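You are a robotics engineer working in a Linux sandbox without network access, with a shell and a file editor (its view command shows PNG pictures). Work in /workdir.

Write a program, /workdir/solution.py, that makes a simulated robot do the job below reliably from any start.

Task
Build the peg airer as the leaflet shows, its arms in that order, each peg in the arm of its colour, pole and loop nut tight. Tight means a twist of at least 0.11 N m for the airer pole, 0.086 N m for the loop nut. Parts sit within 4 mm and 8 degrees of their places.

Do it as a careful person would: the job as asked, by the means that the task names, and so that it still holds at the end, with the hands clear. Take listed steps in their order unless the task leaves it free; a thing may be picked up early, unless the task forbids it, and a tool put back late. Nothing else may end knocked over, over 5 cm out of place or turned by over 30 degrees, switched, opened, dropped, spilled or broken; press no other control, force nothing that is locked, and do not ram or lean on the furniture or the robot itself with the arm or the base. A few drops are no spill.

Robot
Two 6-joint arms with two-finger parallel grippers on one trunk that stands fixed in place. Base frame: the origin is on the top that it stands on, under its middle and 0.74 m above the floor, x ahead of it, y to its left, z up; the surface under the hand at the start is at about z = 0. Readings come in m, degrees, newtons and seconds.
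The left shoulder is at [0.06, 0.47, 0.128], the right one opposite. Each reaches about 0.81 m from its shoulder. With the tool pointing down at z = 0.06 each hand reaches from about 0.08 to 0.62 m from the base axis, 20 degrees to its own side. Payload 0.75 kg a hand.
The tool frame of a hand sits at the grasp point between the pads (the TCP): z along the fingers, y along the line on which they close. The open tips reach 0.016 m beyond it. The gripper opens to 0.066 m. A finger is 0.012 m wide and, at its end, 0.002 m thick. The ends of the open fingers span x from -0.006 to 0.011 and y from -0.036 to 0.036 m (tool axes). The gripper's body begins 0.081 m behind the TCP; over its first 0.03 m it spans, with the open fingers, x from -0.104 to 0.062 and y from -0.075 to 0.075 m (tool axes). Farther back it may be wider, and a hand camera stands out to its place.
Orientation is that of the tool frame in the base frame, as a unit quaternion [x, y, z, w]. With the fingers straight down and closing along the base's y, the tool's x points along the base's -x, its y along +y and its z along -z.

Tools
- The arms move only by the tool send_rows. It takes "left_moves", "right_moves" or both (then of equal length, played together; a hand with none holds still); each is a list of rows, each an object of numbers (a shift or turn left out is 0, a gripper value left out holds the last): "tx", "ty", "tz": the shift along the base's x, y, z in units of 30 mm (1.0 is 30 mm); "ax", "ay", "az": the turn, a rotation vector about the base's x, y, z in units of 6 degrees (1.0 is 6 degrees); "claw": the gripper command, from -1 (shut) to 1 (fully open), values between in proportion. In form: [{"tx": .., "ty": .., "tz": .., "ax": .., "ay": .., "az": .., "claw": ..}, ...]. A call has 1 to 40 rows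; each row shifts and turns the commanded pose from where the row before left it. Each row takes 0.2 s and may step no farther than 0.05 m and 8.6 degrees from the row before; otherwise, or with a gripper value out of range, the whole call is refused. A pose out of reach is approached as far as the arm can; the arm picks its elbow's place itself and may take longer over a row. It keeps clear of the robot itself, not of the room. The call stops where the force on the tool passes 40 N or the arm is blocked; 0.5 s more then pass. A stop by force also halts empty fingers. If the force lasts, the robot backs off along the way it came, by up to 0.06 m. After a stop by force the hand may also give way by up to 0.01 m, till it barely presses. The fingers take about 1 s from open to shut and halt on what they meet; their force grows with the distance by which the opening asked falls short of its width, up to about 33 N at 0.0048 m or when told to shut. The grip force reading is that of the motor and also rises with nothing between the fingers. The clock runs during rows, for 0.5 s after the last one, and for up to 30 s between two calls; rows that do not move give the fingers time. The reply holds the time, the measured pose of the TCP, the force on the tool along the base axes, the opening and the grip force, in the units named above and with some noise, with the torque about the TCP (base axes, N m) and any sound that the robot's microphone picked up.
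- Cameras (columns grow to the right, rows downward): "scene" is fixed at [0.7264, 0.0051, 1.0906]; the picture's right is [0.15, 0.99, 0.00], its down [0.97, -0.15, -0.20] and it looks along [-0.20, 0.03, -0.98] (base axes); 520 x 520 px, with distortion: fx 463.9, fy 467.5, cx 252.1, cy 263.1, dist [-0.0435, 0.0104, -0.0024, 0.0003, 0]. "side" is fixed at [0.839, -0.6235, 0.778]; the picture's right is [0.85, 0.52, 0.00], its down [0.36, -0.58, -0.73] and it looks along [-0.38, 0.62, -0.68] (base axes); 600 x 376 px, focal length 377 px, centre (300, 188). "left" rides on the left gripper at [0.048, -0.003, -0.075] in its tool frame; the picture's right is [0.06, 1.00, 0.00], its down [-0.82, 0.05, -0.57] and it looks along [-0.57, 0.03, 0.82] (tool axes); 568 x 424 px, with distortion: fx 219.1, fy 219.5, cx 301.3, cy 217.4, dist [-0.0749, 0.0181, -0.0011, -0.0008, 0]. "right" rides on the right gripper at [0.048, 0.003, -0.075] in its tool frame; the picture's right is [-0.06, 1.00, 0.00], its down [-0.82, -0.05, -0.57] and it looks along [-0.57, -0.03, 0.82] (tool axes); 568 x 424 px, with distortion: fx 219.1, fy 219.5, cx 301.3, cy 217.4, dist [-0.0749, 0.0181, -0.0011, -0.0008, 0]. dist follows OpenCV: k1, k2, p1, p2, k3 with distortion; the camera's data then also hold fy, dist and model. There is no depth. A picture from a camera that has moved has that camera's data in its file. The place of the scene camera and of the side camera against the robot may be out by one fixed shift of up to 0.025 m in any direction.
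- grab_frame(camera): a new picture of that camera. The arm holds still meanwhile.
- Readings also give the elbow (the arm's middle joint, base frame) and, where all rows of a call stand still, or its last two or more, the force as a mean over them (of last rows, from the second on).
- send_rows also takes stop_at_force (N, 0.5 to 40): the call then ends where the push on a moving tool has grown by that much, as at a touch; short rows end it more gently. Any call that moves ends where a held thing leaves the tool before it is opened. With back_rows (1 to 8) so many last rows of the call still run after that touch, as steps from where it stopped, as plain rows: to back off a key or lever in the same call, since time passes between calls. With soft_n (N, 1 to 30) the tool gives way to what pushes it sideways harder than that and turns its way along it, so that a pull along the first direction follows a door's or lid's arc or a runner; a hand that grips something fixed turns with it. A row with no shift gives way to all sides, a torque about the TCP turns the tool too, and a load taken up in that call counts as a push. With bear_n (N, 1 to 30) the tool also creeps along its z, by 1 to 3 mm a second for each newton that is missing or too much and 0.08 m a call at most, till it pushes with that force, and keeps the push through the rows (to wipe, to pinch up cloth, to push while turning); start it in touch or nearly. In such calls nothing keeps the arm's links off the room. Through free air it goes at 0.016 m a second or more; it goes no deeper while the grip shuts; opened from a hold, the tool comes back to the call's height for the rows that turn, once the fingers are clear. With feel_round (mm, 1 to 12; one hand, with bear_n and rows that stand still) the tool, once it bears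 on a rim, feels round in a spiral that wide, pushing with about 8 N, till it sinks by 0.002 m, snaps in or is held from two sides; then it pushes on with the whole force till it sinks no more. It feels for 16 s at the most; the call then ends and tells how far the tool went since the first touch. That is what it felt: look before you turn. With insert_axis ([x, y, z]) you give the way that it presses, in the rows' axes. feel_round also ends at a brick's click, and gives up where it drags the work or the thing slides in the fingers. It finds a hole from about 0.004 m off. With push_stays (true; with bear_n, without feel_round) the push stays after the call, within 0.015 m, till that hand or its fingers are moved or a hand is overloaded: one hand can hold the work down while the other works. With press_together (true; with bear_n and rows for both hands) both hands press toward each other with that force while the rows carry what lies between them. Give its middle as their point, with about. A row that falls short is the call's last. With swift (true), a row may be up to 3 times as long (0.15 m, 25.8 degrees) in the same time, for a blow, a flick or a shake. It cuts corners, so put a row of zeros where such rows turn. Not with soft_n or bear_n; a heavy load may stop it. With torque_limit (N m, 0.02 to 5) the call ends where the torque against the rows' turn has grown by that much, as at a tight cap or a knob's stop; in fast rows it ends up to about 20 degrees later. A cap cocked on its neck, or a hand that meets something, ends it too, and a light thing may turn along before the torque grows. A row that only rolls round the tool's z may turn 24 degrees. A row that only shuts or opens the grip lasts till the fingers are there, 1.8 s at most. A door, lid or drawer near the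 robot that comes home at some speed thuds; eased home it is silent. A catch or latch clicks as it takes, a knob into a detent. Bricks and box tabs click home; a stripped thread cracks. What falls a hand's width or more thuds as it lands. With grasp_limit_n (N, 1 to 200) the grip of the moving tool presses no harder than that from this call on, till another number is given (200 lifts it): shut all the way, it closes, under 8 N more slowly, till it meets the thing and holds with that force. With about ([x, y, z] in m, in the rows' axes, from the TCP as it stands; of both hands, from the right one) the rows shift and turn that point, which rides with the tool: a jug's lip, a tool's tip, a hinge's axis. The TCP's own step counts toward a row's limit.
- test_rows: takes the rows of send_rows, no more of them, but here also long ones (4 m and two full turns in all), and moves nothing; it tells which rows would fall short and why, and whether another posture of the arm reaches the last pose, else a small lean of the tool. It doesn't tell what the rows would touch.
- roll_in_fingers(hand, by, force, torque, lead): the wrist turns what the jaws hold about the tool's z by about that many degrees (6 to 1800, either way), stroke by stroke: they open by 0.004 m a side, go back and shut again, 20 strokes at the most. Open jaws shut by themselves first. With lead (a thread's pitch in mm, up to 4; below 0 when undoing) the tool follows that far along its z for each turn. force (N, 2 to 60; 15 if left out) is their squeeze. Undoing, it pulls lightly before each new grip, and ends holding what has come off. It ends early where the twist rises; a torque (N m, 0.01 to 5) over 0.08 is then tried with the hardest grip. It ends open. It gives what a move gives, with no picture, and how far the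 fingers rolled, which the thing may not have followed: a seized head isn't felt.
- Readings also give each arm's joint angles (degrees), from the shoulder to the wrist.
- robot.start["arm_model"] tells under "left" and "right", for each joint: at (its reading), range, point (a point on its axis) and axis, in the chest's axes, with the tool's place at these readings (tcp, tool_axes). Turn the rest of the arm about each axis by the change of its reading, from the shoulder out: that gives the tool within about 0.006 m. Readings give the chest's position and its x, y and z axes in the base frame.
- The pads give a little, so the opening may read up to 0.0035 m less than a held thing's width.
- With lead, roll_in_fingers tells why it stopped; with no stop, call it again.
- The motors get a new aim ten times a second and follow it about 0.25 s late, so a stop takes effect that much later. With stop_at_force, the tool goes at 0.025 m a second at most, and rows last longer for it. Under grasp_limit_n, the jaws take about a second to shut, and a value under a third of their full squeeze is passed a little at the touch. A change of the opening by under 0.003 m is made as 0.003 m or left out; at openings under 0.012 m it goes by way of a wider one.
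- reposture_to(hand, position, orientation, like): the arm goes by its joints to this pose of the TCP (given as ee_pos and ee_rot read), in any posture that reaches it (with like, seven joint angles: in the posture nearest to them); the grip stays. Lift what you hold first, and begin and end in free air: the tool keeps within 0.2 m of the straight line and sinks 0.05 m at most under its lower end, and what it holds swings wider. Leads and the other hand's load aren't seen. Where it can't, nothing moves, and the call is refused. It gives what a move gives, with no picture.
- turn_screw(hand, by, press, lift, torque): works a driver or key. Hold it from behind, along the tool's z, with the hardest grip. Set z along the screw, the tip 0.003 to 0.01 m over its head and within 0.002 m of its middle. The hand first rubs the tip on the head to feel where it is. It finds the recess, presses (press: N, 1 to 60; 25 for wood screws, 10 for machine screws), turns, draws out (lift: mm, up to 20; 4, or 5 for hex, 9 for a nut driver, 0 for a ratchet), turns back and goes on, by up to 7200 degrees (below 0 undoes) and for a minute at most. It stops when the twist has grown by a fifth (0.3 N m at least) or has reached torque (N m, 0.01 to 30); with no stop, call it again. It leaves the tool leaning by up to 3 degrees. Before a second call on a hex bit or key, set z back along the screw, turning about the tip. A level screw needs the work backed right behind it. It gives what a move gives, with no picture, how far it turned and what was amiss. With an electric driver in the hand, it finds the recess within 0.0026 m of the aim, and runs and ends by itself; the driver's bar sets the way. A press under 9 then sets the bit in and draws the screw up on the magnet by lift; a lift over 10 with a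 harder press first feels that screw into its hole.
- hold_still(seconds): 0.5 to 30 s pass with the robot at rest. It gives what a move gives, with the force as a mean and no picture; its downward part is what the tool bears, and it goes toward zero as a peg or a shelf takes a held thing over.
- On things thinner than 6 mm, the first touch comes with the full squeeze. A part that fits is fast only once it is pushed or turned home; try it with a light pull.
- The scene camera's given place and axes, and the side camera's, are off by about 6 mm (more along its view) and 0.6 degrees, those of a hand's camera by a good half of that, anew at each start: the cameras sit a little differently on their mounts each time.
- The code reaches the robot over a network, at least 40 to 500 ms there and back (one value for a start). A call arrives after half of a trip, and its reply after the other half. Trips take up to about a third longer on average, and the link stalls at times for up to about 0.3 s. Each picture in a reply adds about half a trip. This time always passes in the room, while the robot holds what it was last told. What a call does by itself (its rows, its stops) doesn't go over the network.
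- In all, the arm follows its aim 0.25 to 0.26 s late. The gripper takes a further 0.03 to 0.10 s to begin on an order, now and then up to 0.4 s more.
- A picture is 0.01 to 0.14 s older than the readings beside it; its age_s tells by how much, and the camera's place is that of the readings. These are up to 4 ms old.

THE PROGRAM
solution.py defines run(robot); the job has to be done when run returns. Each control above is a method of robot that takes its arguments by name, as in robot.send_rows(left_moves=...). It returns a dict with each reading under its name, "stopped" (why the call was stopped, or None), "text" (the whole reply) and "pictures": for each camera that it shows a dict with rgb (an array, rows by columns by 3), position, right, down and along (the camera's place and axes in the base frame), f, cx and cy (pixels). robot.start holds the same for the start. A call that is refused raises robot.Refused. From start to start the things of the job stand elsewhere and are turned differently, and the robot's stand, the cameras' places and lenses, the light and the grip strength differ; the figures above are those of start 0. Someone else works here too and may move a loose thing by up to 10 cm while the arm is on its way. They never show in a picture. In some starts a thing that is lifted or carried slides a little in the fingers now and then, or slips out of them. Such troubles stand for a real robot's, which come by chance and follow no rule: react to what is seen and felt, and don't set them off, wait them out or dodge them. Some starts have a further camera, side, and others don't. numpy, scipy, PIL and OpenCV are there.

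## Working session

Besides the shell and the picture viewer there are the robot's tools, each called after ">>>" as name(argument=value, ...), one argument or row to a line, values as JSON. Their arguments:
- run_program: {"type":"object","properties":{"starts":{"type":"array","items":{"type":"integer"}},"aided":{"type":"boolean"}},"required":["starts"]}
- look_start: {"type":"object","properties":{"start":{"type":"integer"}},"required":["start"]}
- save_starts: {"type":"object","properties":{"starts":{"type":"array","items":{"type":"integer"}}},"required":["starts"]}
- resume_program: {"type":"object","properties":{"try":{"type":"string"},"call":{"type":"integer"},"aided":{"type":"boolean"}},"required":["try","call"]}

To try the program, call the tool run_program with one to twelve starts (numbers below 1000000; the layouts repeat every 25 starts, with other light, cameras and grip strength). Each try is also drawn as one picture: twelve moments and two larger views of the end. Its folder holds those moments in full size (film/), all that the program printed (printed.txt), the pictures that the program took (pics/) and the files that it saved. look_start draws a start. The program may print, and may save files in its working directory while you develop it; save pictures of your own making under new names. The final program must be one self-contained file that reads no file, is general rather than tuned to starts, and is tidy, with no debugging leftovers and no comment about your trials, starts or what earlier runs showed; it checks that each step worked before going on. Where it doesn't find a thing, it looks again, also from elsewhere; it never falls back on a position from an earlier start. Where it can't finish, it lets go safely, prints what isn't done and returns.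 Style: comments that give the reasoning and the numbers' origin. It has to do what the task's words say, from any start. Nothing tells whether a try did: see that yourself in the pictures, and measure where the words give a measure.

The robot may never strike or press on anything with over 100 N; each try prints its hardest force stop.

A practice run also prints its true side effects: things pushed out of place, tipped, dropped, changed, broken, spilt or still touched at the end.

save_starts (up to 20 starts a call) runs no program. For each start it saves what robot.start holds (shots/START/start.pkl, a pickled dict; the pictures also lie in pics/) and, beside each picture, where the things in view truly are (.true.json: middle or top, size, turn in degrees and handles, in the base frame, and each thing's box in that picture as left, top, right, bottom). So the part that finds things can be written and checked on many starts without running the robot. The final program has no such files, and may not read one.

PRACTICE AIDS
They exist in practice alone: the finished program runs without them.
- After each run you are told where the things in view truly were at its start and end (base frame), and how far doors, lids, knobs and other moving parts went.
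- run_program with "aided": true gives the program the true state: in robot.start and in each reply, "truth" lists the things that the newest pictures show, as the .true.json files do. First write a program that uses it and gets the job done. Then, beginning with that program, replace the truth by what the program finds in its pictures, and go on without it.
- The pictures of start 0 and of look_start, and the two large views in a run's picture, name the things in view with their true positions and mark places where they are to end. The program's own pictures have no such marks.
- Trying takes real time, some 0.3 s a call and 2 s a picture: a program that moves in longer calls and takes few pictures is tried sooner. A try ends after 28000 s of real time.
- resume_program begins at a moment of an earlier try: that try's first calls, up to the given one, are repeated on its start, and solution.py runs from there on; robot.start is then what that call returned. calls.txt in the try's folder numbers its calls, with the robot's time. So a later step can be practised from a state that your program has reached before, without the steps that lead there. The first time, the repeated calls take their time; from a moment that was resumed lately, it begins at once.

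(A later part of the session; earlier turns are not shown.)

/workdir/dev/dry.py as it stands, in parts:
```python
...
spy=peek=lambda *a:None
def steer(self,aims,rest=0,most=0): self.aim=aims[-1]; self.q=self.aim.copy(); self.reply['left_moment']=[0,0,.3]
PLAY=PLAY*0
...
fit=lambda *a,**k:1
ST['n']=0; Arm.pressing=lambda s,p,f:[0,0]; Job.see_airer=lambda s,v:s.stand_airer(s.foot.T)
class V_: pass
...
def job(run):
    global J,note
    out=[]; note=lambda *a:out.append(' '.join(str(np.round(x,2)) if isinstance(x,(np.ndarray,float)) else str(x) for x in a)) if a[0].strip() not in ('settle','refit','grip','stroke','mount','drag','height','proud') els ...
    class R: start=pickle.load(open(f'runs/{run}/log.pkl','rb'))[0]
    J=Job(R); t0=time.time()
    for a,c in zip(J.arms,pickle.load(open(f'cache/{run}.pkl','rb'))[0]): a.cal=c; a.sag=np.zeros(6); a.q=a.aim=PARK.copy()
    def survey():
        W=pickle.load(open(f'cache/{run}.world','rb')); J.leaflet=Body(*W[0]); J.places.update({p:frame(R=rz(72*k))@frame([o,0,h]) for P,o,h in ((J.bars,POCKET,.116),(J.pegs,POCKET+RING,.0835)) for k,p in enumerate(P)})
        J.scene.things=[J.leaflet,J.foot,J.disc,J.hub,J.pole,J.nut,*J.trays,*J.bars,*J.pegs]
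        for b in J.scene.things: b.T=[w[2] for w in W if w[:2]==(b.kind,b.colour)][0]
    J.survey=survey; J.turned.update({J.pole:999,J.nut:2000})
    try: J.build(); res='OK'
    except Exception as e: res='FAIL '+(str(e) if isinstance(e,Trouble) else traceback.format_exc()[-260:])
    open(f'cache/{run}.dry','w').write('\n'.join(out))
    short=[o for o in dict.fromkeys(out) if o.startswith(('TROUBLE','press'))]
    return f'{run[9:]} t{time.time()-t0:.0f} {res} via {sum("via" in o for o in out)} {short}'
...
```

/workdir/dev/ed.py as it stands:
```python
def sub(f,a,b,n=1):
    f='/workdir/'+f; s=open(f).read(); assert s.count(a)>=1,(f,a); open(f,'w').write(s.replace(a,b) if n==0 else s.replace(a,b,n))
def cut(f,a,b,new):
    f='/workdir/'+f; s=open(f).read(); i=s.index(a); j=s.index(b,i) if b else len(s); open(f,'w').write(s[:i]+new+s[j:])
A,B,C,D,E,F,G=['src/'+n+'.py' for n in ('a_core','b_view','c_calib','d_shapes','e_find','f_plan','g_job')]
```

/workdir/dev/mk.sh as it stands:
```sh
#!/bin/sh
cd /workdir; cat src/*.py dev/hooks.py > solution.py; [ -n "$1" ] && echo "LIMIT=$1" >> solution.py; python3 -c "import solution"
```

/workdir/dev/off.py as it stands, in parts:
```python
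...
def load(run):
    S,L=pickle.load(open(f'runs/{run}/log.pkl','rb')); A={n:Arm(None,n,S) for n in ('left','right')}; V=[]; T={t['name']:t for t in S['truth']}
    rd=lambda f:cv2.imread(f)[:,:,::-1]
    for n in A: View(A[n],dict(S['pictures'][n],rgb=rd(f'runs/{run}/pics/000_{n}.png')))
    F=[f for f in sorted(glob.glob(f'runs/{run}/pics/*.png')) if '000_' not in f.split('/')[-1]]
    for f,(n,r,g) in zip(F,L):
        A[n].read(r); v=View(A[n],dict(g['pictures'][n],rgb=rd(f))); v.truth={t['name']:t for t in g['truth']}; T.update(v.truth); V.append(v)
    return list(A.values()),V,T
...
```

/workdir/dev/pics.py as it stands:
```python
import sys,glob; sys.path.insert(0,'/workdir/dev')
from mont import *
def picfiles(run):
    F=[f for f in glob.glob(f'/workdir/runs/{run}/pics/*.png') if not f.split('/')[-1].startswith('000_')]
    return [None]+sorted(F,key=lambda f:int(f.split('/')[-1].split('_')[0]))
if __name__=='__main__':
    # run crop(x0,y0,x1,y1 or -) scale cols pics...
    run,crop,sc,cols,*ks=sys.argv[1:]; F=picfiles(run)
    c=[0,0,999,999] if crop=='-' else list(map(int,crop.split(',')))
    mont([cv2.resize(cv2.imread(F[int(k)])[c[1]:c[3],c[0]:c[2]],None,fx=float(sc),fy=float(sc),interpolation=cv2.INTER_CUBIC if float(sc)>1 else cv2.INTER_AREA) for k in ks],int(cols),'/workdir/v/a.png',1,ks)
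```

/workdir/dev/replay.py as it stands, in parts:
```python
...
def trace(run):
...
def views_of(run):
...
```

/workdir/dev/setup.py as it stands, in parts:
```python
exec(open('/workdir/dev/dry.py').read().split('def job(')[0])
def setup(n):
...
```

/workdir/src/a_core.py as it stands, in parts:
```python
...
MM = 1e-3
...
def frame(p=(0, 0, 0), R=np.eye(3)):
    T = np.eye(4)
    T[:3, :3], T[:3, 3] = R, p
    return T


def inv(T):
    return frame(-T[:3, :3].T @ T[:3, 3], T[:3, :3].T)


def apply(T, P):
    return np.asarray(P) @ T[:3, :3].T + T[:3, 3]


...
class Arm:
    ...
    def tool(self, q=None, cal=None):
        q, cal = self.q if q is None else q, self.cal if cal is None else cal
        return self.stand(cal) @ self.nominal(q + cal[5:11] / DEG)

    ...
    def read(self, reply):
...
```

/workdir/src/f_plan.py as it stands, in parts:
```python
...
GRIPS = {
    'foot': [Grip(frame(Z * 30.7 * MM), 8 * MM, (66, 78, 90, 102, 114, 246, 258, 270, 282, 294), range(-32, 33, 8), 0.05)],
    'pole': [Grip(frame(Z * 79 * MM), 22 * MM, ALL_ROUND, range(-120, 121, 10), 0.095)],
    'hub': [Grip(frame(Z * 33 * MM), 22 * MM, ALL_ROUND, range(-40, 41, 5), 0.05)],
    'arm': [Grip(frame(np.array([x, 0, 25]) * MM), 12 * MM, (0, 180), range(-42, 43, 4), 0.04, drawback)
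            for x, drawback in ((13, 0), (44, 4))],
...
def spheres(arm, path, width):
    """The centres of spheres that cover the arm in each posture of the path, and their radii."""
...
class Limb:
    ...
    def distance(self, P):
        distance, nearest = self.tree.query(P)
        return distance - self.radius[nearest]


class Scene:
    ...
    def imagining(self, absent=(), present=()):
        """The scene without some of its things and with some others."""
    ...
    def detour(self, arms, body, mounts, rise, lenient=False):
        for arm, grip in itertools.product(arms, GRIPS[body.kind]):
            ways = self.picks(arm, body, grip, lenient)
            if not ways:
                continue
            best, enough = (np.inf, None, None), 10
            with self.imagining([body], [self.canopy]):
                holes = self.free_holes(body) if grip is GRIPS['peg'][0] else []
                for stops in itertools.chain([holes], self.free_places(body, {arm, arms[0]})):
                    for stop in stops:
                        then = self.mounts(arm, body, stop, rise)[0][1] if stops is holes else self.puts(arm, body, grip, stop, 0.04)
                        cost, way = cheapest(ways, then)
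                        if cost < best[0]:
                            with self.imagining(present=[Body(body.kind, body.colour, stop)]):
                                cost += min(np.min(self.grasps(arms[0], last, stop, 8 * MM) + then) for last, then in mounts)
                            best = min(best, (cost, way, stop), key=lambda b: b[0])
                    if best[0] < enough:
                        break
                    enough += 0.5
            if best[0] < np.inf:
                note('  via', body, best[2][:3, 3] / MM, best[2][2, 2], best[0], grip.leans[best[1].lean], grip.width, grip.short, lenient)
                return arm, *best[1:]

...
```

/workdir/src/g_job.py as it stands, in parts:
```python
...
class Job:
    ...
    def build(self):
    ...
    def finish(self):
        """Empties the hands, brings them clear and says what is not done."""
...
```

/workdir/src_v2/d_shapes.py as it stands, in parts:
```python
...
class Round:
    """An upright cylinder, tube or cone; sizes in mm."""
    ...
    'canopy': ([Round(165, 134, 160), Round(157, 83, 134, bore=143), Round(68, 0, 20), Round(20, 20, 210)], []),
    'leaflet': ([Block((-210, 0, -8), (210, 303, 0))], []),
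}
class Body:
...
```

>>> run_program(
  starts=[126,128,133,145],
  aided=true,
)

```text
start 126: the program ran to its end; ended at 430 s after 196 calls; force stops 0; side effects: airer pole is still touched; picture: runs/034_start126/film.png
truly, at the start (base frame, m): airer foot middle [0.456, 0.003, 0.016], turned 65.0 degrees; airer hub middle [0.54, 0.257, 0.023], turned 95.0 degrees; red airer arm middle [0.567, -0.337, 0.022], turned 89.0 degrees; red swivel peg middle [0.322, 0.393, 0.038], turned -179.0 degrees; yellow airer arm middle [0.432, -0.335, 0.022], turned 89.0 degrees; yellow swivel peg middle [0.521, 0.186, 0.038], turned 119.0 degrees; green airer arm middle [0.522, -0.336, 0.022], turned 89.0 degrees; green swivel peg middle [0.584, 0.141, 0.038], turned -178.0 degrees; blue airer arm middle [0.387, -0.334, 0.022], turned 89.0 degrees; blue swivel peg middle [0.461, 0.142, 0.038], turned 73.0 degrees; pink airer arm middle [0.477, -0.335, 0.022], turned 89.0 degrees; pink swivel peg middle [0.408, 0.443, 0.038], turned -105.0 degrees; clamp disc middle [0.622, 0.265, 0.01], turned 95.0 degrees; airer pole middle [0.525, 0.386, 0.08], turned 95.0 degrees; loop nut middle [0.611, 0.384, 0.029], turned 95.0 degrees; airer leaflet middle [0.222, 0.049, 0.133], turned 95.0 degrees
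truly, at the end (base frame, m): airer foot middle [0.434, 0.095, 0.016], turned 65.0 degrees; airer hub middle [0.539, 0.257, 0.023], turned 96.0 degrees; red airer arm middle [0.567, -0.337, 0.022], turned 89.0 degrees; red swivel peg middle [0.341, 0.395, 0.009], turned -179.0 degrees; yellow airer arm middle [0.432, -0.335, 0.022], turned 89.0 degrees; yellow swivel peg middle [0.438, 0.35, 0.048], turned -175.0 degrees; green airer arm middle [0.522, -0.336, 0.022], turned 89.0 degrees; green swivel peg middle [0.434, 0.393, 0.048], turned 160.0 degrees; blue airer arm middle [0.387, -0.334, 0.022], turned 89.0 degrees; blue swivel peg middle [0.3, 0.324, 0.01], turned -161.0 degrees; pink airer arm middle [0.477, -0.335, 0.022], turned 89.0 degrees; pink swivel peg middle [0.408, 0.443, 0.038], turned -105.0 degrees; clamp disc middle [0.621, 0.265, 0.01], turned 96.0 degrees; airer pole middle [0.434, 0.095, 0.099], turned -155.0 degrees; loop nut middle [0.609, 0.384, 0.029], turned 96.0 degrees; airer leaflet middle [0.222, 0.049, 0.133], turned 95.0 degrees
if turns else 4 * MM)
    ~~~~~~~~^^^^^^^^^^^^^^^^^^^^^^^^^^^^^^
  File "solution.py", line 215, in roll
    shares = [0] * bool(depth) + [0.5] * (abs(degrees) > 90) + [1]
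                                 ~~~~~~^~~~~~~~~~~~~~~~~~~~~
TypeError: can't multiply sequence by non-int of type 'numpy.bool'

[]

start 128: the program ran to its end; ended at 351 s after 183 calls; force stops 0; side effects: airer pole is still touched; picture: runs/034_start128/film.png
truly, at the start (base frame, m): airer foot middle [0.455, -0.002, 0.016], turned 80.0 degrees; airer hub middle [0.519, 0.255, 0.023], turned 89.0 degrees; red airer arm middle [0.585, -0.368, 0.022], turned 76.0 degrees; red swivel peg middle [0.659, 0.366, 0.017], turned -40.0 degrees; yellow airer arm middle [0.454, -0.336, 0.022], turned 76.0 degrees; yellow swivel peg middle [0.485, 0.191, 0.038], turned 2.0 degrees; green airer arm middle [0.541, -0.357, 0.022], turned 76.0 degrees; green swivel peg middle [0.323, 0.408, 0.038], turned 21.0 degrees; blue airer arm middle [0.41, -0.326, 0.022], turned 76.0 degrees; blue swivel peg middle [0.673, 0.201, 0.038], turned -80.0 degrees; pink airer arm middle [0.498, -0.347, 0.022], turned 76.0 degrees; pink swivel peg middle [0.443, 0.146, 0.038], turned -97.0 degrees; clamp disc middle [0.601, 0.254, 0.01], turned 89.0 degrees; airer pole middle [0.519, 0.385, 0.08], turned 89.0 degrees; loop nut middle [0.603, 0.373, 0.029], turned 89.0 degrees; airer leaflet middle [0.19, 0.048, 0.133], turned 89.0 degrees
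truly, at the end (base frame, m): airer foot middle [0.401, 0.062, 0.016], turned 82.0 degrees; airer hub middle [0.516, 0.256, 0.023], turned 89.0 degrees; red airer arm middle [0.585, -0.368, 0.022], turned 76.0 degrees; red swivel peg middle [0.656, 0.369, 0.017], turned -40.0 degrees; yellow airer arm middle [0.454, -0.336, 0.022], turned 76.0 degrees; yellow swivel peg middle [0.427, 0.404, 0.048], turned -60.0 degrees; green airer arm middle [0.541, -0.357, 0.022], turned 76.0 degrees; green swivel peg middle [0.323, 0.408, 0.038], turned 21.0 degrees; blue airer arm middle [0.41, -0.326, 0.022], turned 76.0 degrees; blue swivel peg middle [0.673, 0.201, 0.038], turned -80.0 degrees; pink airer arm middle [0.498, -0.347, 0.022], turned 76.0 degrees; pink swivel peg middle [0.426, 0.274, 0.048], turned -48.0 degrees; clamp disc middle [0.599, 0.255, 0.01], turned 89.0 degrees; airer pole middle [0.401, 0.062, 0.099], turned -94.0 degrees; loop nut middle [0.6, 0.375, 0.029], turned 89.0 degrees; airer leaflet middle [0.19, 0.048, 0.133], turned 89.0 degrees
if turns else 4 * MM)
    ~~~~~~~~^^^^^^^^^^^^^^^^^^^^^^^^^^^^^^
  File "solution.py", line 215, in roll
    shares = [0] * bool(depth) + [0.5] * (abs(degrees) > 90) + [1]
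                                 ~~~~~~^~~~~~~~~~~~~~~~~~~~~
TypeError: can't multiply sequence by non-int of type 'numpy.bool'

[]

start 133: the program ran to its end; ended at 245 s after 125 calls; force stops 0; side effects: airer pole is still touched; picture: runs/034_start133/film.png
truly, at the start (base frame, m): airer foot middle [0.483, 0.073, 0.016], turned 101.0 degrees; airer hub middle [0.525, 0.312, 0.023], turned 96.0 degrees; red airer arm middle [0.578, -0.297, 0.022], turned 83.0 degrees; red swivel peg middle [0.316, 0.436, 0.038], turned -58.0 degrees; yellow airer arm middle [0.444, -0.28, 0.022], turned 83.0 degrees; yellow swivel peg middle [0.388, 0.277, 0.038], turned 142.0 degrees; green airer arm middle [0.533, -0.292, 0.022], turned 83.0 degrees; green swivel peg middle [0.336, 0.366, 0.038], turned 108.0 degrees; blue airer arm middle [0.399, -0.274, 0.022], turned 83.0 degrees; blue swivel peg middle [0.625, 0.383, 0.013], turned -77.0 degrees; pink airer arm middle [0.489, -0.286, 0.022], turned 83.0 degrees; pink swivel peg middle [0.516, 0.245, 0.038], turned 14.0 degrees; clamp disc middle [0.607, 0.32, 0.01], turned 96.0 degrees; airer pole middle [0.51, 0.441, 0.08], turned 96.0 degrees; loop nut middle [0.596, 0.44, 0.029], turned 96.0 degrees; airer leaflet middle [0.216, 0.083, 0.133], turned 95.0 degrees
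truly, at the end (base frame, m): airer foot middle [0.431, 0.093, 0.016], turned 107.0 degrees; airer hub middle [0.525, 0.312, 0.023], turned 96.0 degrees; red airer arm middle [0.578, -0.297, 0.022], turned 83.0 degrees; red swivel peg middle [0.316, 0.436, 0.038], turned -58.0 degrees; yellow airer arm middle [0.444, -0.28, 0.022], turned 83.0 degrees; yellow swivel peg middle [0.388, 0.277, 0.038], turned 142.0 degrees; green airer arm middle [0.533, -0.292, 0.022], turned 83.0 degrees; green swivel peg middle [0.336, 0.366, 0.038], turned 108.0 degrees; blue airer arm middle [0.399, -0.274, 0.022], turned 83.0 degrees; blue swivel peg middle [0.624, 0.383, 0.013], turned -77.0 degrees; pink airer arm middle [0.489, -0.286, 0.022], turned 83.0 degrees; pink swivel peg middle [0.516, 0.245, 0.038], turned 14.0 degrees; clamp disc middle [0.607, 0.32, 0.01], turned 96.0 degrees; airer pole middle [0.431, 0.093, 0.099], turned -78.0 degrees; loop nut middle [0.595, 0.439, 0.029], turned 96.0 degrees; airer leaflet middle [0.216, 0.083, 0.133], turned 95.0 degrees
if turns else 4 * MM)
    ~~~~~~~~^^^^^^^^^^^^^^^^^^^^^^^^^^^^^^
  File "solution.py", line 215, in roll
    shares = [0] * bool(depth) + [0.5] * (abs(degrees) > 90) + [1]
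                                 ~~~~~~^~~~~~~~~~~~~~~~~~~~~
TypeError: can't multiply sequence by non-int of type 'numpy.bool'

[]

start 145: the program ran to its end; ended at 295 s after 156 calls; force stops 0; side effects: airer pole is still touched; picture: runs/034_start145/film.png
truly, at the start (base frame, m): airer foot middle [0.477, -0.079, 0.016], turned 72.0 degrees; airer hub middle [0.498, 0.21, 0.023], turned 90.0 degrees; red airer arm middle [0.582, -0.335, 0.022], turned 85.0 degrees; red swivel peg middle [0.537, 0.119, 0.038], turned 164.0 degrees; yellow airer arm middle [0.448, -0.324, 0.022], turned 85.0 degrees; yellow swivel peg middle [0.617, 0.256, 0.013], turned -174.0 degrees; green airer arm middle [0.537, -0.331, 0.022], turned 85.0 degrees; green swivel peg middle [0.348, 0.345, 0.038], turned 155.0 degrees; blue airer arm middle [0.403, -0.32, 0.022], turned 85.0 degrees; blue swivel peg middle [0.371, 0.41, 0.038], turned 90.0 degrees; pink airer arm middle [0.493, -0.327, 0.022], turned 85.0 degrees; pink swivel peg middle [0.635, 0.413, 0.038], turned -67.0 degrees; clamp disc middle [0.58, 0.21, 0.01], turned 90.0 degrees; airer pole middle [0.495, 0.34, 0.08], turned 90.0 degrees; loop nut middle [0.58, 0.33, 0.029], turned 90.0 degrees; airer leaflet middle [0.187, -0.062, 0.133], turned 90.0 degrees
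truly, at the end (base frame, m): airer foot middle [0.401, 0.066, 0.016], turned 75.0 degrees; airer hub middle [0.497, 0.21, 0.023], turned 90.0 degrees; red airer arm middle [0.582, -0.335, 0.022], turned 85.0 degrees; red swivel peg middle [0.405, 0.356, 0.048], turned -146.0 degrees; yellow airer arm middle [0.448, -0.324, 0.022], turned 85.0 degrees; yellow swivel peg middle [0.616, 0.257, 0.013], turned -174.0 degrees; green airer arm middle [0.537, -0.331, 0.022], turned 85.0 degrees; green swivel peg middle [0.348, 0.345, 0.038], turned 155.0 degrees; blue airer arm middle [0.403, -0.32, 0.022], turned 85.0 degrees; blue swivel peg middle [0.371, 0.41, 0.038], turned 90.0 degrees; pink airer arm middle [0.493, -0.327, 0.022], turned 85.0 degrees; pink swivel peg middle [0.635, 0.413, 0.038], turned -67.0 degrees; clamp disc middle [0.579, 0.21, 0.01], turned 90.0 degrees; airer pole middle [0.401, 0.065, 0.099], turned 121.0 degrees; loop nut middle [0.579, 0.33, 0.029], turned 90.0 degrees; airer leaflet middle [0.187, -0.062, 0.133], turned 90.0 degrees
if turns else 4 * MM)
    ~~~~~~~~^^^^^^^^^^^^^^^^^^^^^^^^^^^^^^
  File "solution.py", line 215, in roll
    shares = [0] * bool(depth) + [0.5] * (abs(degrees) > 90) + [1]
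                                 ~~~~~~^~~~~~~~~~~~~~~~~~~~~
TypeError: can't multiply sequence by non-int of type 'numpy.bool'

[]
```

```bash
cd /workdir && cat > /tmp/e.py <<'E'
exec(open('dev/ed.py').read())
sub(A,"[0.5] * (abs(degrees) > 90)","[0.5] * bool(abs(degrees) > 90)")
sub('dev/dry.py',"self.reply['left_moment']=[0,0,.3]","self.reply['left_moment']=[0,0,.3*(J.turned[J.nut]>2200 if J.nut in J.built else J.turned[J.pole]>1100)]")
sub('dev/dry.py',"; J.turned.update({J.pole:999,J.nut:2000})","")
sub('dev/dry.py',"J.build(); res","J.build(); J.finish(); res")
sub('dev/dry.py',"Arm.pressing=lambda s,p,f:[0,0]; ","")
sub('dev/dry.py',"'proud')","'proud','bear')")
E
python3 /tmp/e.py; python3 dev/dry.py 108 120 | cut -c1-500; grep -v "settle\|seat" runs/034_start126/log.txt | cut -c1-150 | head -50
```

```text
108 t34 OK via 0 ['press red peg green peg [3.05 3.6  3.03  inf] [55, 25]', 'press pink peg yellow peg [ inf 1.85  inf 2.3 ] [25, 25]', 'press blue peg yellow peg [5.17  inf 6.5  6.36] [35, 25]']
120 t39 OK via 1 ['press red peg green peg [2.34 2.73 2.31 9.44] [45, 25]', 'press pink peg yellow peg [ inf 1.85  inf 1.94] [25, 25]', 'press blue peg yellow peg [4.81  inf 5.78 5.38] [25, 25]']
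118 c52 p24 matches 7562 2941 138 6.72
118 c52 p24 leaflet 0.89 15 [ 2.1 71.6 132.6 -109.3 -11.5] ('red', 'yellow', 'green', 'blue', 'pink')
118 c52 p24 spot [429. 89. 0.]
118 c52 p24 near green peg 148.3 True
118 c52 p24 via green peg [434.3 390.5 9.5] 1.0 6.8 24 0.03 0 False
155 c54 p25 refit green peg [0.67] 62 [-0.27 -0.16 -0.06 -0.01 0.01 -0.01] | err [-0.1, -0.8, -1.1] tilt 0/0
162 c57 p25 grip green peg 24.4
170 c61 p26 refit green peg [0.56, 0.45, 0.2] 54 [-2.1 0.1 -2.1 -0.4 -0.1 0.2] | err [1.2, -1.2, -0.6] tilt 2/1
170 c61 p26 refit grey parts tray [0.66] 137 [ 1.1 -0.9 0. 0. -0. -0. ] | err [0.1, -2.2, 0.1] tilt 0/0
175 c64 p27 refit green peg [0.66, 0.61, 0.13] 25 [ 0.2 -0. -0.2 0. -1.3 -0. ] | err [1.4, -1.5, -0.5] tilt 1/0
175 c64 p27 refit grey parts tray [0.66] 247 [ 1.6 -0.6 0. -0. -0. -0.1] | err [0.5, -2.0, 0.1] tilt 0/0
189 c76 p28 refit green peg [0.68, 0.63, 0.48] 16 [ 0.21 0.1 -0.05 -0.01 -0.97 0. ] | err [2.0, -1.6, -0.5] tilt 2/4
189 c76 p28 height 6.02
195 c79 p28 near yellow peg 117.99 True
195 c79 p28 via yellow peg [439.9 347.1 9.5] 1.0 9.7 8 0.03 0 False
206 c82 p29 refit yellow peg [0.81] 54 [-0.28 -0.16 -0.01 0.04 0.01 -0.01] | err [-0.2, -0.6, -0.4] tilt 0/0
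218 c89 p29 grip yellow peg 24.2
226 c93 p30 refit yellow peg [0.63, 0.56, 0.38] 50 [-0.23 0.01 0.78 0.33 0.38 -0.05] | err [-0.1, -0.4, -1.3] tilt 1/1
226 c93 p30 refit grey parts tray [0.4] 67 [ 0.79 -0.41 0.04 -0.01 -0.04 0.24] | err [1.4, -1.9, 0.2] tilt 0/0
231 c96 p31 refit yellow peg [0.79, 0.73, 0.29] 25 [ 0.1 0.1 -0.1 -0.1 -1.1 0. ] | err [-0.0, 0.4, -1.0] tilt 1/0
231 c96 p31 refit grey parts tray [0.45] 125 [-1.2 -0.3 0. -0. -0. 0.1] | err [-0.6, -2.1, 0.2] tilt 0/0
241 c105 p32 refit yellow peg [0.76, 0.71, 0.59] 11 [-0.04 0. -0.11 -0.01 0.22 0. ] | err [-0.1, 0.7, -1.1] tilt 2/3
241 c105 p32 height 2.38
247 c108 p32 near blue peg 46.01 True
247 c108 p32 via blue peg [318.9 287.3 8. ] 0.09 8.49 -40 0.03 0 False
281 c111 p33 refit blue peg [0.88] 36 [-0.44 -0.42 -0.04 0.01 -0.01 0. ] | err [-0.6, -1.0, -0.9] tilt 0/0
291 c117 p33 grip blue peg 24.7
304 c121 p34 refit blue peg [0.62, 0.34, -0.04] 42 [-0.9 0. 0.2 -0. -1.8 -0. ] | err [1.1, -1.8, 1.4] tilt 87/85
317 c130 p34 drag [-24.7 88.2 0. ]
317 c130 p34 plan left 2.93 24 246
330 c134 p35 refit slate foot [0.92] 55 [ 0.19 -0.44 -0.51 0. 0.04 -0. ] | err [-0.4, -0.7, -0.5] tilt 0/0
342 c142 p35 grip slate foot 7.3
359 c153 p36 refit slate foot [0.9] 54 [2.5 0.6 0. 0. 0. 0. ] | err [-0.6, -0.7, 0.0] tilt 0/0
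359 c153 p36 drag [-2.9 -3.4 0. ]
359 c153 p36 mount white pole
359 c153 p36 direct white pole 0.89 0 (0.008, False) 0 False
366 c155 p37 refit white pole [0.92] 58 [-1.6 0. -0. -0. -0. -0. ] | err [-0.7, -0.3, 0.9] tilt 0/0
379 c163 p37 grip white pole 20.8
387 c167 p38 refit white pole [0.74, 0.79, 0.78] 82 [-0. 0. 5.2 0.4 -0.2 -0. ] | err [-0.6, -0.1, -2.6] tilt 0/0
387 c167 p38 refit slate foot [0.84] 50 [ 0.15 0.33 -0.03 0. 0. 0. ] | err [-0.4, -0.4, -0.0] tilt 0/0
389 c169 p39 refit white pole [0.76, 0.76, 0.76] 83 [-0. 0.02 -0.08 0.03 0.01 -0. ] | err [-0.8, -0.5, -2.2] tilt 1/1
389 c169 p39 refit slate foot [0.89] 102 [-0.08 0.36 -0.06 0. 0. -0.01] | err [-0.7, -0.4, -0.1] tilt 0/0
402 c181 p40 refit white pole [0.75, 0.68, 0.68] 69 [ 0. 0. -0.6 0.9 -1. 0. ] | err [-0.6, -0.3, -2.3] tilt 0/0
402 c181 p40 height 1.77
410 c186 p41 refit airer [0.79] 132 [ 0.23 -0.02 0. 0. 0. 0. ] | err [-0.4, -0.4, -0.6] tilt 0/0
410 c186 p41 refit white pole [0.92] 58 [-0.05 -0. 0.55 0.02 -0.18 -0. ] | err [-0.7, -0.4, -0.0] tilt 0/0
415 c188 p42 refit airer [0.74] 131 [-0.51 -0.13 0. 0. 0. 0. ] | err [-0.9, -0.5, -0.6] tilt 0/0
415 c188 p42 refit white pole [0.92] 57 [ 0. -0.01 0.02 0.02 0.02 0. ] | err [-0.9, -0.5, -0.5] tilt 0/0
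430 c196 p42 Traceback (most recent call last): File "solution.py", line 1732, in run try: plain_run(rec) ~~~~~~~~~^^^^^ File "solution.py", line 1685
```

```bash
cd /workdir && cat >> dev/replay.py <<'E'
def history(run,*names):
    f,R=pickle.load(open(f'runs/{run}/rec.pkl','rb'))[:2]; p=0; last={}
    for c,(n,k,r) in enumerate(R):
        if n!='grab_frame': continue
        p+=1
        for t in r.get('truth',()):
            if any(x in t['name'] for x in names):
                s=np.r_[t['centre'],t['tilt']/2000]; o=last.get(t['name'])
                if o is None or abs(s-o[0]).max()>.0025: print('p',None if o is None else o[1],p,'c',c+1,t['name'],t['centre'],t['yaw'],t['tilt'])
                last[t['name']]=s,p
E
cat > /tmp/k.py <<'E'
exec(open('/workdir/dev/replay.py').read())
run='034_start126'; history(run,'red swivel','blue swivel')
O=trace(run); V=views_of(run); a=V[13].arm; b=Body('peg','red',frame([.322,.393,0]))
for k in range(52,132):
    o=O[k]
    if o['name']!='left' or o['n']=='grab_frame': continue
    P,r=spheres(a,[o['q']],o['w']); d=b.distance(P[0])-r; i=d.argmin()
    if d[i]<.05: print(k,len(o['rows']),(d[i]/MM).round(),(apply(inv(a.tool(o['q'])),P[0,i])/MM).round(),(apply(inv(a.tool(o['q'])),[.322,.393,.07])/MM).round(),o['q'].round())
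E
python3 /tmp/k.py
```

```text
p None 1 c 6 red swivel peg [0.322, 0.393, 0.038] -179.0 0
p None 1 c 6 blue swivel peg [0.461, 0.142, 0.038] 73.0 0
p 33 34 c 121 blue swivel peg [0.304, 0.325, 0.05] -163.0 85
p 34 35 c 134 red swivel peg [0.341, 0.395, 0.009] -179.0 82
p 34 35 c 134 blue swivel peg [0.3, 0.324, 0.01] -161.0 84
matches 7562 2941 138 6.72
74 1 48.0 [ 20. -45. -37.] [ 72. -91.   2.] [ -4.   3. 116. -20.  51.  67.]
75 1 48.0 [ 20. -45. -37.] [ 72. -91.   2.] [ -4.   3. 116. -20.  51.  67.]
77 1 48.0 [ 12. -50. -33.] [ 73. -90.   2.] [ -4.   3. 116. -19.  51.  67.]
120 40 3.0 [ 12.  45. -33.] [  7.  52. -17.] [ -0. -20. 159. -69.  39. 123.]
122 6 6.0 [-19.  41. -62.] [-17.  54. -42.] [ -2. -11. 161. -81.  34. 136.]
123 1 4.0 [-19.  41. -62.] [-19.  56. -43.] [ -2. -11. 161. -81.  34. 137.]
124 1 1.0 [-19.  58. -62.] [-21.  56. -45.] [ -2. -10. 161. -82.  34. 138.]
125 1 0.0 [-19.  58. -62.] [-21.  56. -45.] [ -2.  -9. 161. -82.  35. 138.]
126 1 -0.0 [-19.  58. -62.] [-22.  56. -45.] [ -2.  -9. 161. -82.  35. 137.]
127 1 -0.0 [-19.  58. -62.] [-22.  56. -46.] [ -2.  -9. 161. -82.  35. 137.]
128 1 -1.0 [-19.  58. -62.] [-22.  57. -46.] [ -2.  -9. 161. -82.  34. 137.]
129 2 3.0 [-19.  58. -62.] [-19.  57. -43.] [ -2. -10. 161. -81.  34. 137.]
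130 6 7.0 [ 12.  50. -33.] [  3.  62. -18.] [ -2. -21. 159. -64.  39. 114.]
```

```bash
cd /workdir && cat > /tmp/e.py <<'E'
exec(open('dev/ed.py').read())
sub(D,"    'leaflet': (","    'berth': ([Round(25, 0, 88)], []),\n    'leaflet': (")
sub(F,"""        for arm, grip in itertools.product(arms, GRIPS[body.kind]):
""","""        berths = [Body('berth', None, thing.T) for thing in self.things
                  if thing.kind == 'peg' and thing.T[2, 3] < 3 * MM < thing.T[2, 2] - 0.9 and thing is not body and not lenient]
        for arm, grip in itertools.product(arms, GRIPS[body.kind]):
""")
sub(F,"with self.imagining([body], [self.canopy]):","with self.imagining([body], [self.canopy, *berths]):")
E
python3 /tmp/e.py; python3 dev/dry.py 101 120 | cut -c1-100; grep via cache/*101.dry;  sh dev/mk.sh 2200
```

```text
101 t56 FAIL the left arm has no clear way via 3 ['TROUBLE the left arm has no clear way']
120 t34 OK via 1 ['press red peg green peg [2.34 2.73 2.31 9.44] [45, 25]', 'press pink peg yellow p
  via green peg [442.2  305.07   9.5 ] 1.0 8.97 24 0.03 0 False
  via yellow peg [434.17 390.69   9.5 ] 1.0 9.04 8 0.03 0 False
  via blue peg [277.74 340.     8.  ] 0.09 6.76 48 0.03 0 False
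```

>>> run_program(
  starts=[126,128,133,145],
  aided=true,
)

```text
start 126: the program ran to its end; ended at 1776 s after 760 calls; force stops 0; side effects: none; picture: runs/035_start126/film.png
truly, at the start (base frame, m): airer foot middle [0.456, 0.003, 0.016], turned 65.0 degrees; airer hub middle [0.54, 0.257, 0.023], turned 95.0 degrees; red airer arm middle [0.567, -0.337, 0.022], turned 89.0 degrees; red swivel peg middle [0.322, 0.393, 0.038], turned -179.0 degrees; yellow airer arm middle [0.432, -0.335, 0.022], turned 89.0 degrees; yellow swivel peg middle [0.521, 0.186, 0.038], turned 119.0 degrees; green airer arm middle [0.522, -0.336, 0.022], turned 89.0 degrees; green swivel peg middle [0.584, 0.141, 0.038], turned -178.0 degrees; blue airer arm middle [0.387, -0.334, 0.022], turned 89.0 degrees; blue swivel peg middle [0.461, 0.142, 0.038], turned 73.0 degrees; pink airer arm middle [0.477, -0.335, 0.022], turned 89.0 degrees; pink swivel peg middle [0.408, 0.443, 0.038], turned -105.0 degrees; clamp disc middle [0.622, 0.265, 0.01], turned 95.0 degrees; airer pole middle [0.525, 0.386, 0.08], turned 95.0 degrees; loop nut middle [0.611, 0.384, 0.029], turned 95.0 degrees; airer leaflet middle [0.222, 0.049, 0.133], turned 95.0 degrees
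truly, at the end (base frame, m): airer foot middle [0.427, 0.091, 0.016], turned 63.0 degrees; airer hub middle [0.426, 0.091, 0.129], turned 137.0 degrees; red airer arm middle [0.508, 0.052, 0.13], turned -25.0 degrees; red swivel peg middle [0.322, 0.393, 0.038], turned -179.0 degrees; yellow airer arm middle [0.488, 0.156, 0.13], turned 47.0 degrees; yellow swivel peg middle [0.439, 0.38, 0.048], turned 78.0 degrees; green airer arm middle [0.384, 0.17, 0.13], turned 119.0 degrees; green swivel peg middle [0.447, 0.295, 0.048], turned -150.0 degrees; blue airer arm middle [0.338, 0.074, 0.13], turned -169.0 degrees; blue swivel peg middle [0.297, 0.312, 0.01], turned -126.0 degrees; pink airer arm middle [0.415, 0.002, 0.13], turned -97.0 degrees; pink swivel peg middle [0.408, 0.443, 0.038], turned -105.0 degrees; clamp disc middle [0.427, 0.091, 0.155], turned 105.0 degrees; airer pole middle [0.427, 0.091, 0.096], turned 93.0 degrees; loop nut middle [0.505, 0.131, 0.01], turned -138.0 degrees; airer arm tray middle [0.489, -0.339, 0.012], turned 89.0 degrees
Stopped, because the white nut cannot be picked up.
Not done: the white nut is not fitted.
Not done: the red peg is not fitted.
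Not done: the yellow peg is not fitted.
Not done: the green peg is not fitted.
Not done: the blue peg is not fitted.
Not done: the pink peg is not fitted.
['TROUBLE the fingers missed the white hub', 'TROUBLE the white nut is nowhere to be seen', 'TROUBLE the white nut is not where it was', 'TROUBLE the white nut is not in its place']

start 128: the program ran to its end; ended at 1848 s after 1022 calls; force stops 1, the hardest at 40 N; side effects: none; picture: runs/035_start128/film.png
truly, at the start (base frame, m): airer foot middle [0.455, -0.002, 0.016], turned 80.0 degrees; airer hub middle [0.519, 0.255, 0.023], turned 89.0 degrees; red airer arm middle [0.585, -0.368, 0.022], turned 76.0 degrees; red swivel peg middle [0.659, 0.366, 0.017], turned -40.0 degrees; yellow airer arm middle [0.454, -0.336, 0.022], turned 76.0 degrees; yellow swivel peg middle [0.485, 0.191, 0.038], turned 2.0 degrees; green airer arm middle [0.541, -0.357, 0.022], turned 76.0 degrees; green swivel peg middle [0.323, 0.408, 0.038], turned 21.0 degrees; blue airer arm middle [0.41, -0.326, 0.022], turned 76.0 degrees; blue swivel peg middle [0.673, 0.201, 0.038], turned -80.0 degrees; pink airer arm middle [0.498, -0.347, 0.022], turned 76.0 degrees; pink swivel peg middle [0.443, 0.146, 0.038], turned -97.0 degrees; clamp disc middle [0.601, 0.254, 0.01], turned 89.0 degrees; airer pole middle [0.519, 0.385, 0.08], turned 89.0 degrees; loop nut middle [0.603, 0.373, 0.029], turned 89.0 degrees; airer leaflet middle [0.19, 0.048, 0.133], turned 89.0 degrees
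truly, at the end (base frame, m): airer foot middle [0.401, 0.063, 0.016], turned 85.0 degrees; airer hub middle [0.401, 0.063, 0.129], turned -74.0 degrees; red airer arm middle [0.485, 0.033, 0.132], turned -20.0 degrees; red swivel peg middle [0.543, 0.013, 0.133], turned 48.0 degrees; yellow airer arm middle [0.454, 0.135, 0.132], turned 53.0 degrees; yellow swivel peg middle [0.491, 0.183, 0.132], turned -122.0 degrees; green airer arm middle [0.35, 0.138, 0.132], turned 123.0 degrees; green swivel peg middle [0.316, 0.19, 0.129], turned -24.0 degrees; blue airer arm middle [0.314, 0.037, 0.132], turned -163.0 degrees; blue swivel peg middle [0.256, 0.021, 0.133], turned -160.0 degrees; pink airer arm middle [0.398, -0.027, 0.132], turned -92.0 degrees; pink swivel peg middle [0.402, 0.269, 0.048], turned -47.0 degrees; clamp disc middle [0.4, 0.063, 0.154], turned 151.0 degrees; airer pole middle [0.401, 0.063, 0.096], turned 83.0 degrees; loop nut middle [0.401, 0.063, 0.185], turned 137.0 degrees; airer parts tray middle [0.504, 0.313, 0.037], turned 90.0 degrees
Stopped, because the left hand is held up.
Not done: the red peg is not fast.
Not done: the yellow peg is not fast.
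Not done: the green peg is not fast.
Not done: the blue peg is not fast.
Not done: the pink peg is not fitted.
['TROUBLE the pink arm did not go in', 'TROUBLE the yellow peg is not in its place', 'TROUBLE the left hand is held up', 'TROUBLE the left hand is held up']

start 133: the program ran to its end; ended at 1656 s after 997 calls; force stops 0; side effects: none; picture: runs/035_start133/film.png
truly, at the start (base frame, m): airer foot middle [0.483, 0.073, 0.016], turned 101.0 degrees; airer hub middle [0.525, 0.312, 0.023], turned 96.0 degrees; red airer arm middle [0.578, -0.297, 0.022], turned 83.0 degrees; red swivel peg middle [0.316, 0.436, 0.038], turned -58.0 degrees; yellow airer arm middle [0.444, -0.28, 0.022], turned 83.0 degrees; yellow swivel peg middle [0.388, 0.277, 0.038], turned 142.0 degrees; green airer arm middle [0.533, -0.292, 0.022], turned 83.0 degrees; green swivel peg middle [0.336, 0.366, 0.038], turned 108.0 degrees; blue airer arm middle [0.399, -0.274, 0.022], turned 83.0 degrees; blue swivel peg middle [0.625, 0.383, 0.013], turned -77.0 degrees; pink airer arm middle [0.489, -0.286, 0.022], turned 83.0 degrees; pink swivel peg middle [0.516, 0.245, 0.038], turned 14.0 degrees; clamp disc middle [0.607, 0.32, 0.01], turned 96.0 degrees; airer pole middle [0.51, 0.441, 0.08], turned 96.0 degrees; loop nut middle [0.596, 0.44, 0.029], turned 96.0 degrees; airer leaflet middle [0.216, 0.083, 0.133], turned 95.0 degrees
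truly, at the end (base frame, m): airer foot middle [0.43, 0.097, 0.016], turned 101.0 degrees; airer hub middle [0.43, 0.097, 0.129], turned -153.0 degrees; red airer arm middle [0.509, 0.054, 0.132], turned -29.0 degrees; red swivel peg middle [0.559, 0.022, 0.126], turned -41.0 degrees; yellow airer arm middle [0.494, 0.161, 0.132], turned 45.0 degrees; yellow swivel peg middle [0.537, 0.203, 0.122], turned -89.0 degrees; green airer arm middle [0.39, 0.178, 0.132], turned 117.0 degrees; green swivel peg middle [0.362, 0.231, 0.122], turned 81.0 degrees; blue airer arm middle [0.341, 0.083, 0.132], turned -171.0 degrees; blue swivel peg middle [0.282, 0.074, 0.122], turned -20.0 degrees; pink airer arm middle [0.417, 0.009, 0.132], turned -99.0 degrees; pink swivel peg middle [0.408, -0.051, 0.122], turned 107.0 degrees; clamp disc middle [0.431, 0.097, 0.154], turned -72.0 degrees; airer pole middle [0.43, 0.097, 0.096], turned 105.0 degrees; loop nut middle [0.43, 0.097, 0.185], turned 27.0 degrees; airer parts tray middle [0.53, 0.374, 0.037], turned 96.0 degrees
['TROUBLE the blue peg is not where it was', 'TROUBLE the blue peg is not where it was']

start 145: the program ran to its end; ended at 1950 s after 1170 calls; force stops 0; side effects: none; picture: runs/035_start145/film.png
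truly, at the start (base frame, m): airer foot middle [0.477, -0.079, 0.016], turned 72.0 degrees; airer hub middle [0.498, 0.21, 0.023], turned 90.0 degrees; red airer arm middle [0.582, -0.335, 0.022], turned 85.0 degrees; red swivel peg middle [0.537, 0.119, 0.038], turned 164.0 degrees; yellow airer arm middle [0.448, -0.324, 0.022], turned 85.0 degrees; yellow swivel peg middle [0.617, 0.256, 0.013], turned -174.0 degrees; green airer arm middle [0.537, -0.331, 0.022], turned 85.0 degrees; green swivel peg middle [0.348, 0.345, 0.038], turned 155.0 degrees; blue airer arm middle [0.403, -0.32, 0.022], turned 85.0 degrees; blue swivel peg middle [0.371, 0.41, 0.038], turned 90.0 degrees; pink airer arm middle [0.493, -0.327, 0.022], turned 85.0 degrees; pink swivel peg middle [0.635, 0.413, 0.038], turned -67.0 degrees; clamp disc middle [0.58, 0.21, 0.01], turned 90.0 degrees; airer pole middle [0.495, 0.34, 0.08], turned 90.0 degrees; loop nut middle [0.58, 0.33, 0.029], turned 90.0 degrees; airer leaflet middle [0.187, -0.062, 0.133], turned 90.0 degrees
truly, at the end (base frame, m): airer foot middle [0.413, 0.066, 0.016], turned 83.0 degrees; airer hub middle [0.412, 0.066, 0.129], turned 82.0 degrees; red airer arm middle [0.428, -0.022, 0.132], turned -80.0 degrees; red swivel peg middle [0.439, -0.082, 0.122], turned -171.0 degrees; yellow airer arm middle [0.502, 0.052, 0.132], turned -9.0 degrees; yellow swivel peg middle [0.561, 0.043, 0.132], turned 11.0 degrees; green airer arm middle [0.451, 0.147, 0.132], turned 65.0 degrees; green swivel peg middle [0.477, 0.202, 0.122], turned 137.0 degrees; blue airer arm middle [0.348, 0.129, 0.132], turned 136.0 degrees; blue swivel peg middle [0.305, 0.171, 0.132], turned 70.0 degrees; pink airer arm middle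 [0.333, 0.026, 0.132], turned -154.0 degrees; pink swivel peg middle [0.279, -0.001, 0.133], turned -173.0 degrees; clamp disc middle [0.412, 0.066, 0.154], turned 117.0 degrees; airer pole middle [0.413, 0.066, 0.096], turned -51.0 degrees; loop nut middle [0.413, 0.066, 0.185], turned -161.0 degrees; airer arm tray middle [0.504, -0.332, 0.012], turned 85.0 degrees
Stopped, because the yellow peg is not where it was.
Not done: the yellow peg is not fast.
Not done: the blue peg is not fast.
Not done: the pink peg is not fast.
['TROUBLE the slate foot left the fingers', 'TROUBLE the fingers missed the white nut', 'TROUBLE the red peg is not where it was', 'TROUBLE the pink peg is not where it was']
```

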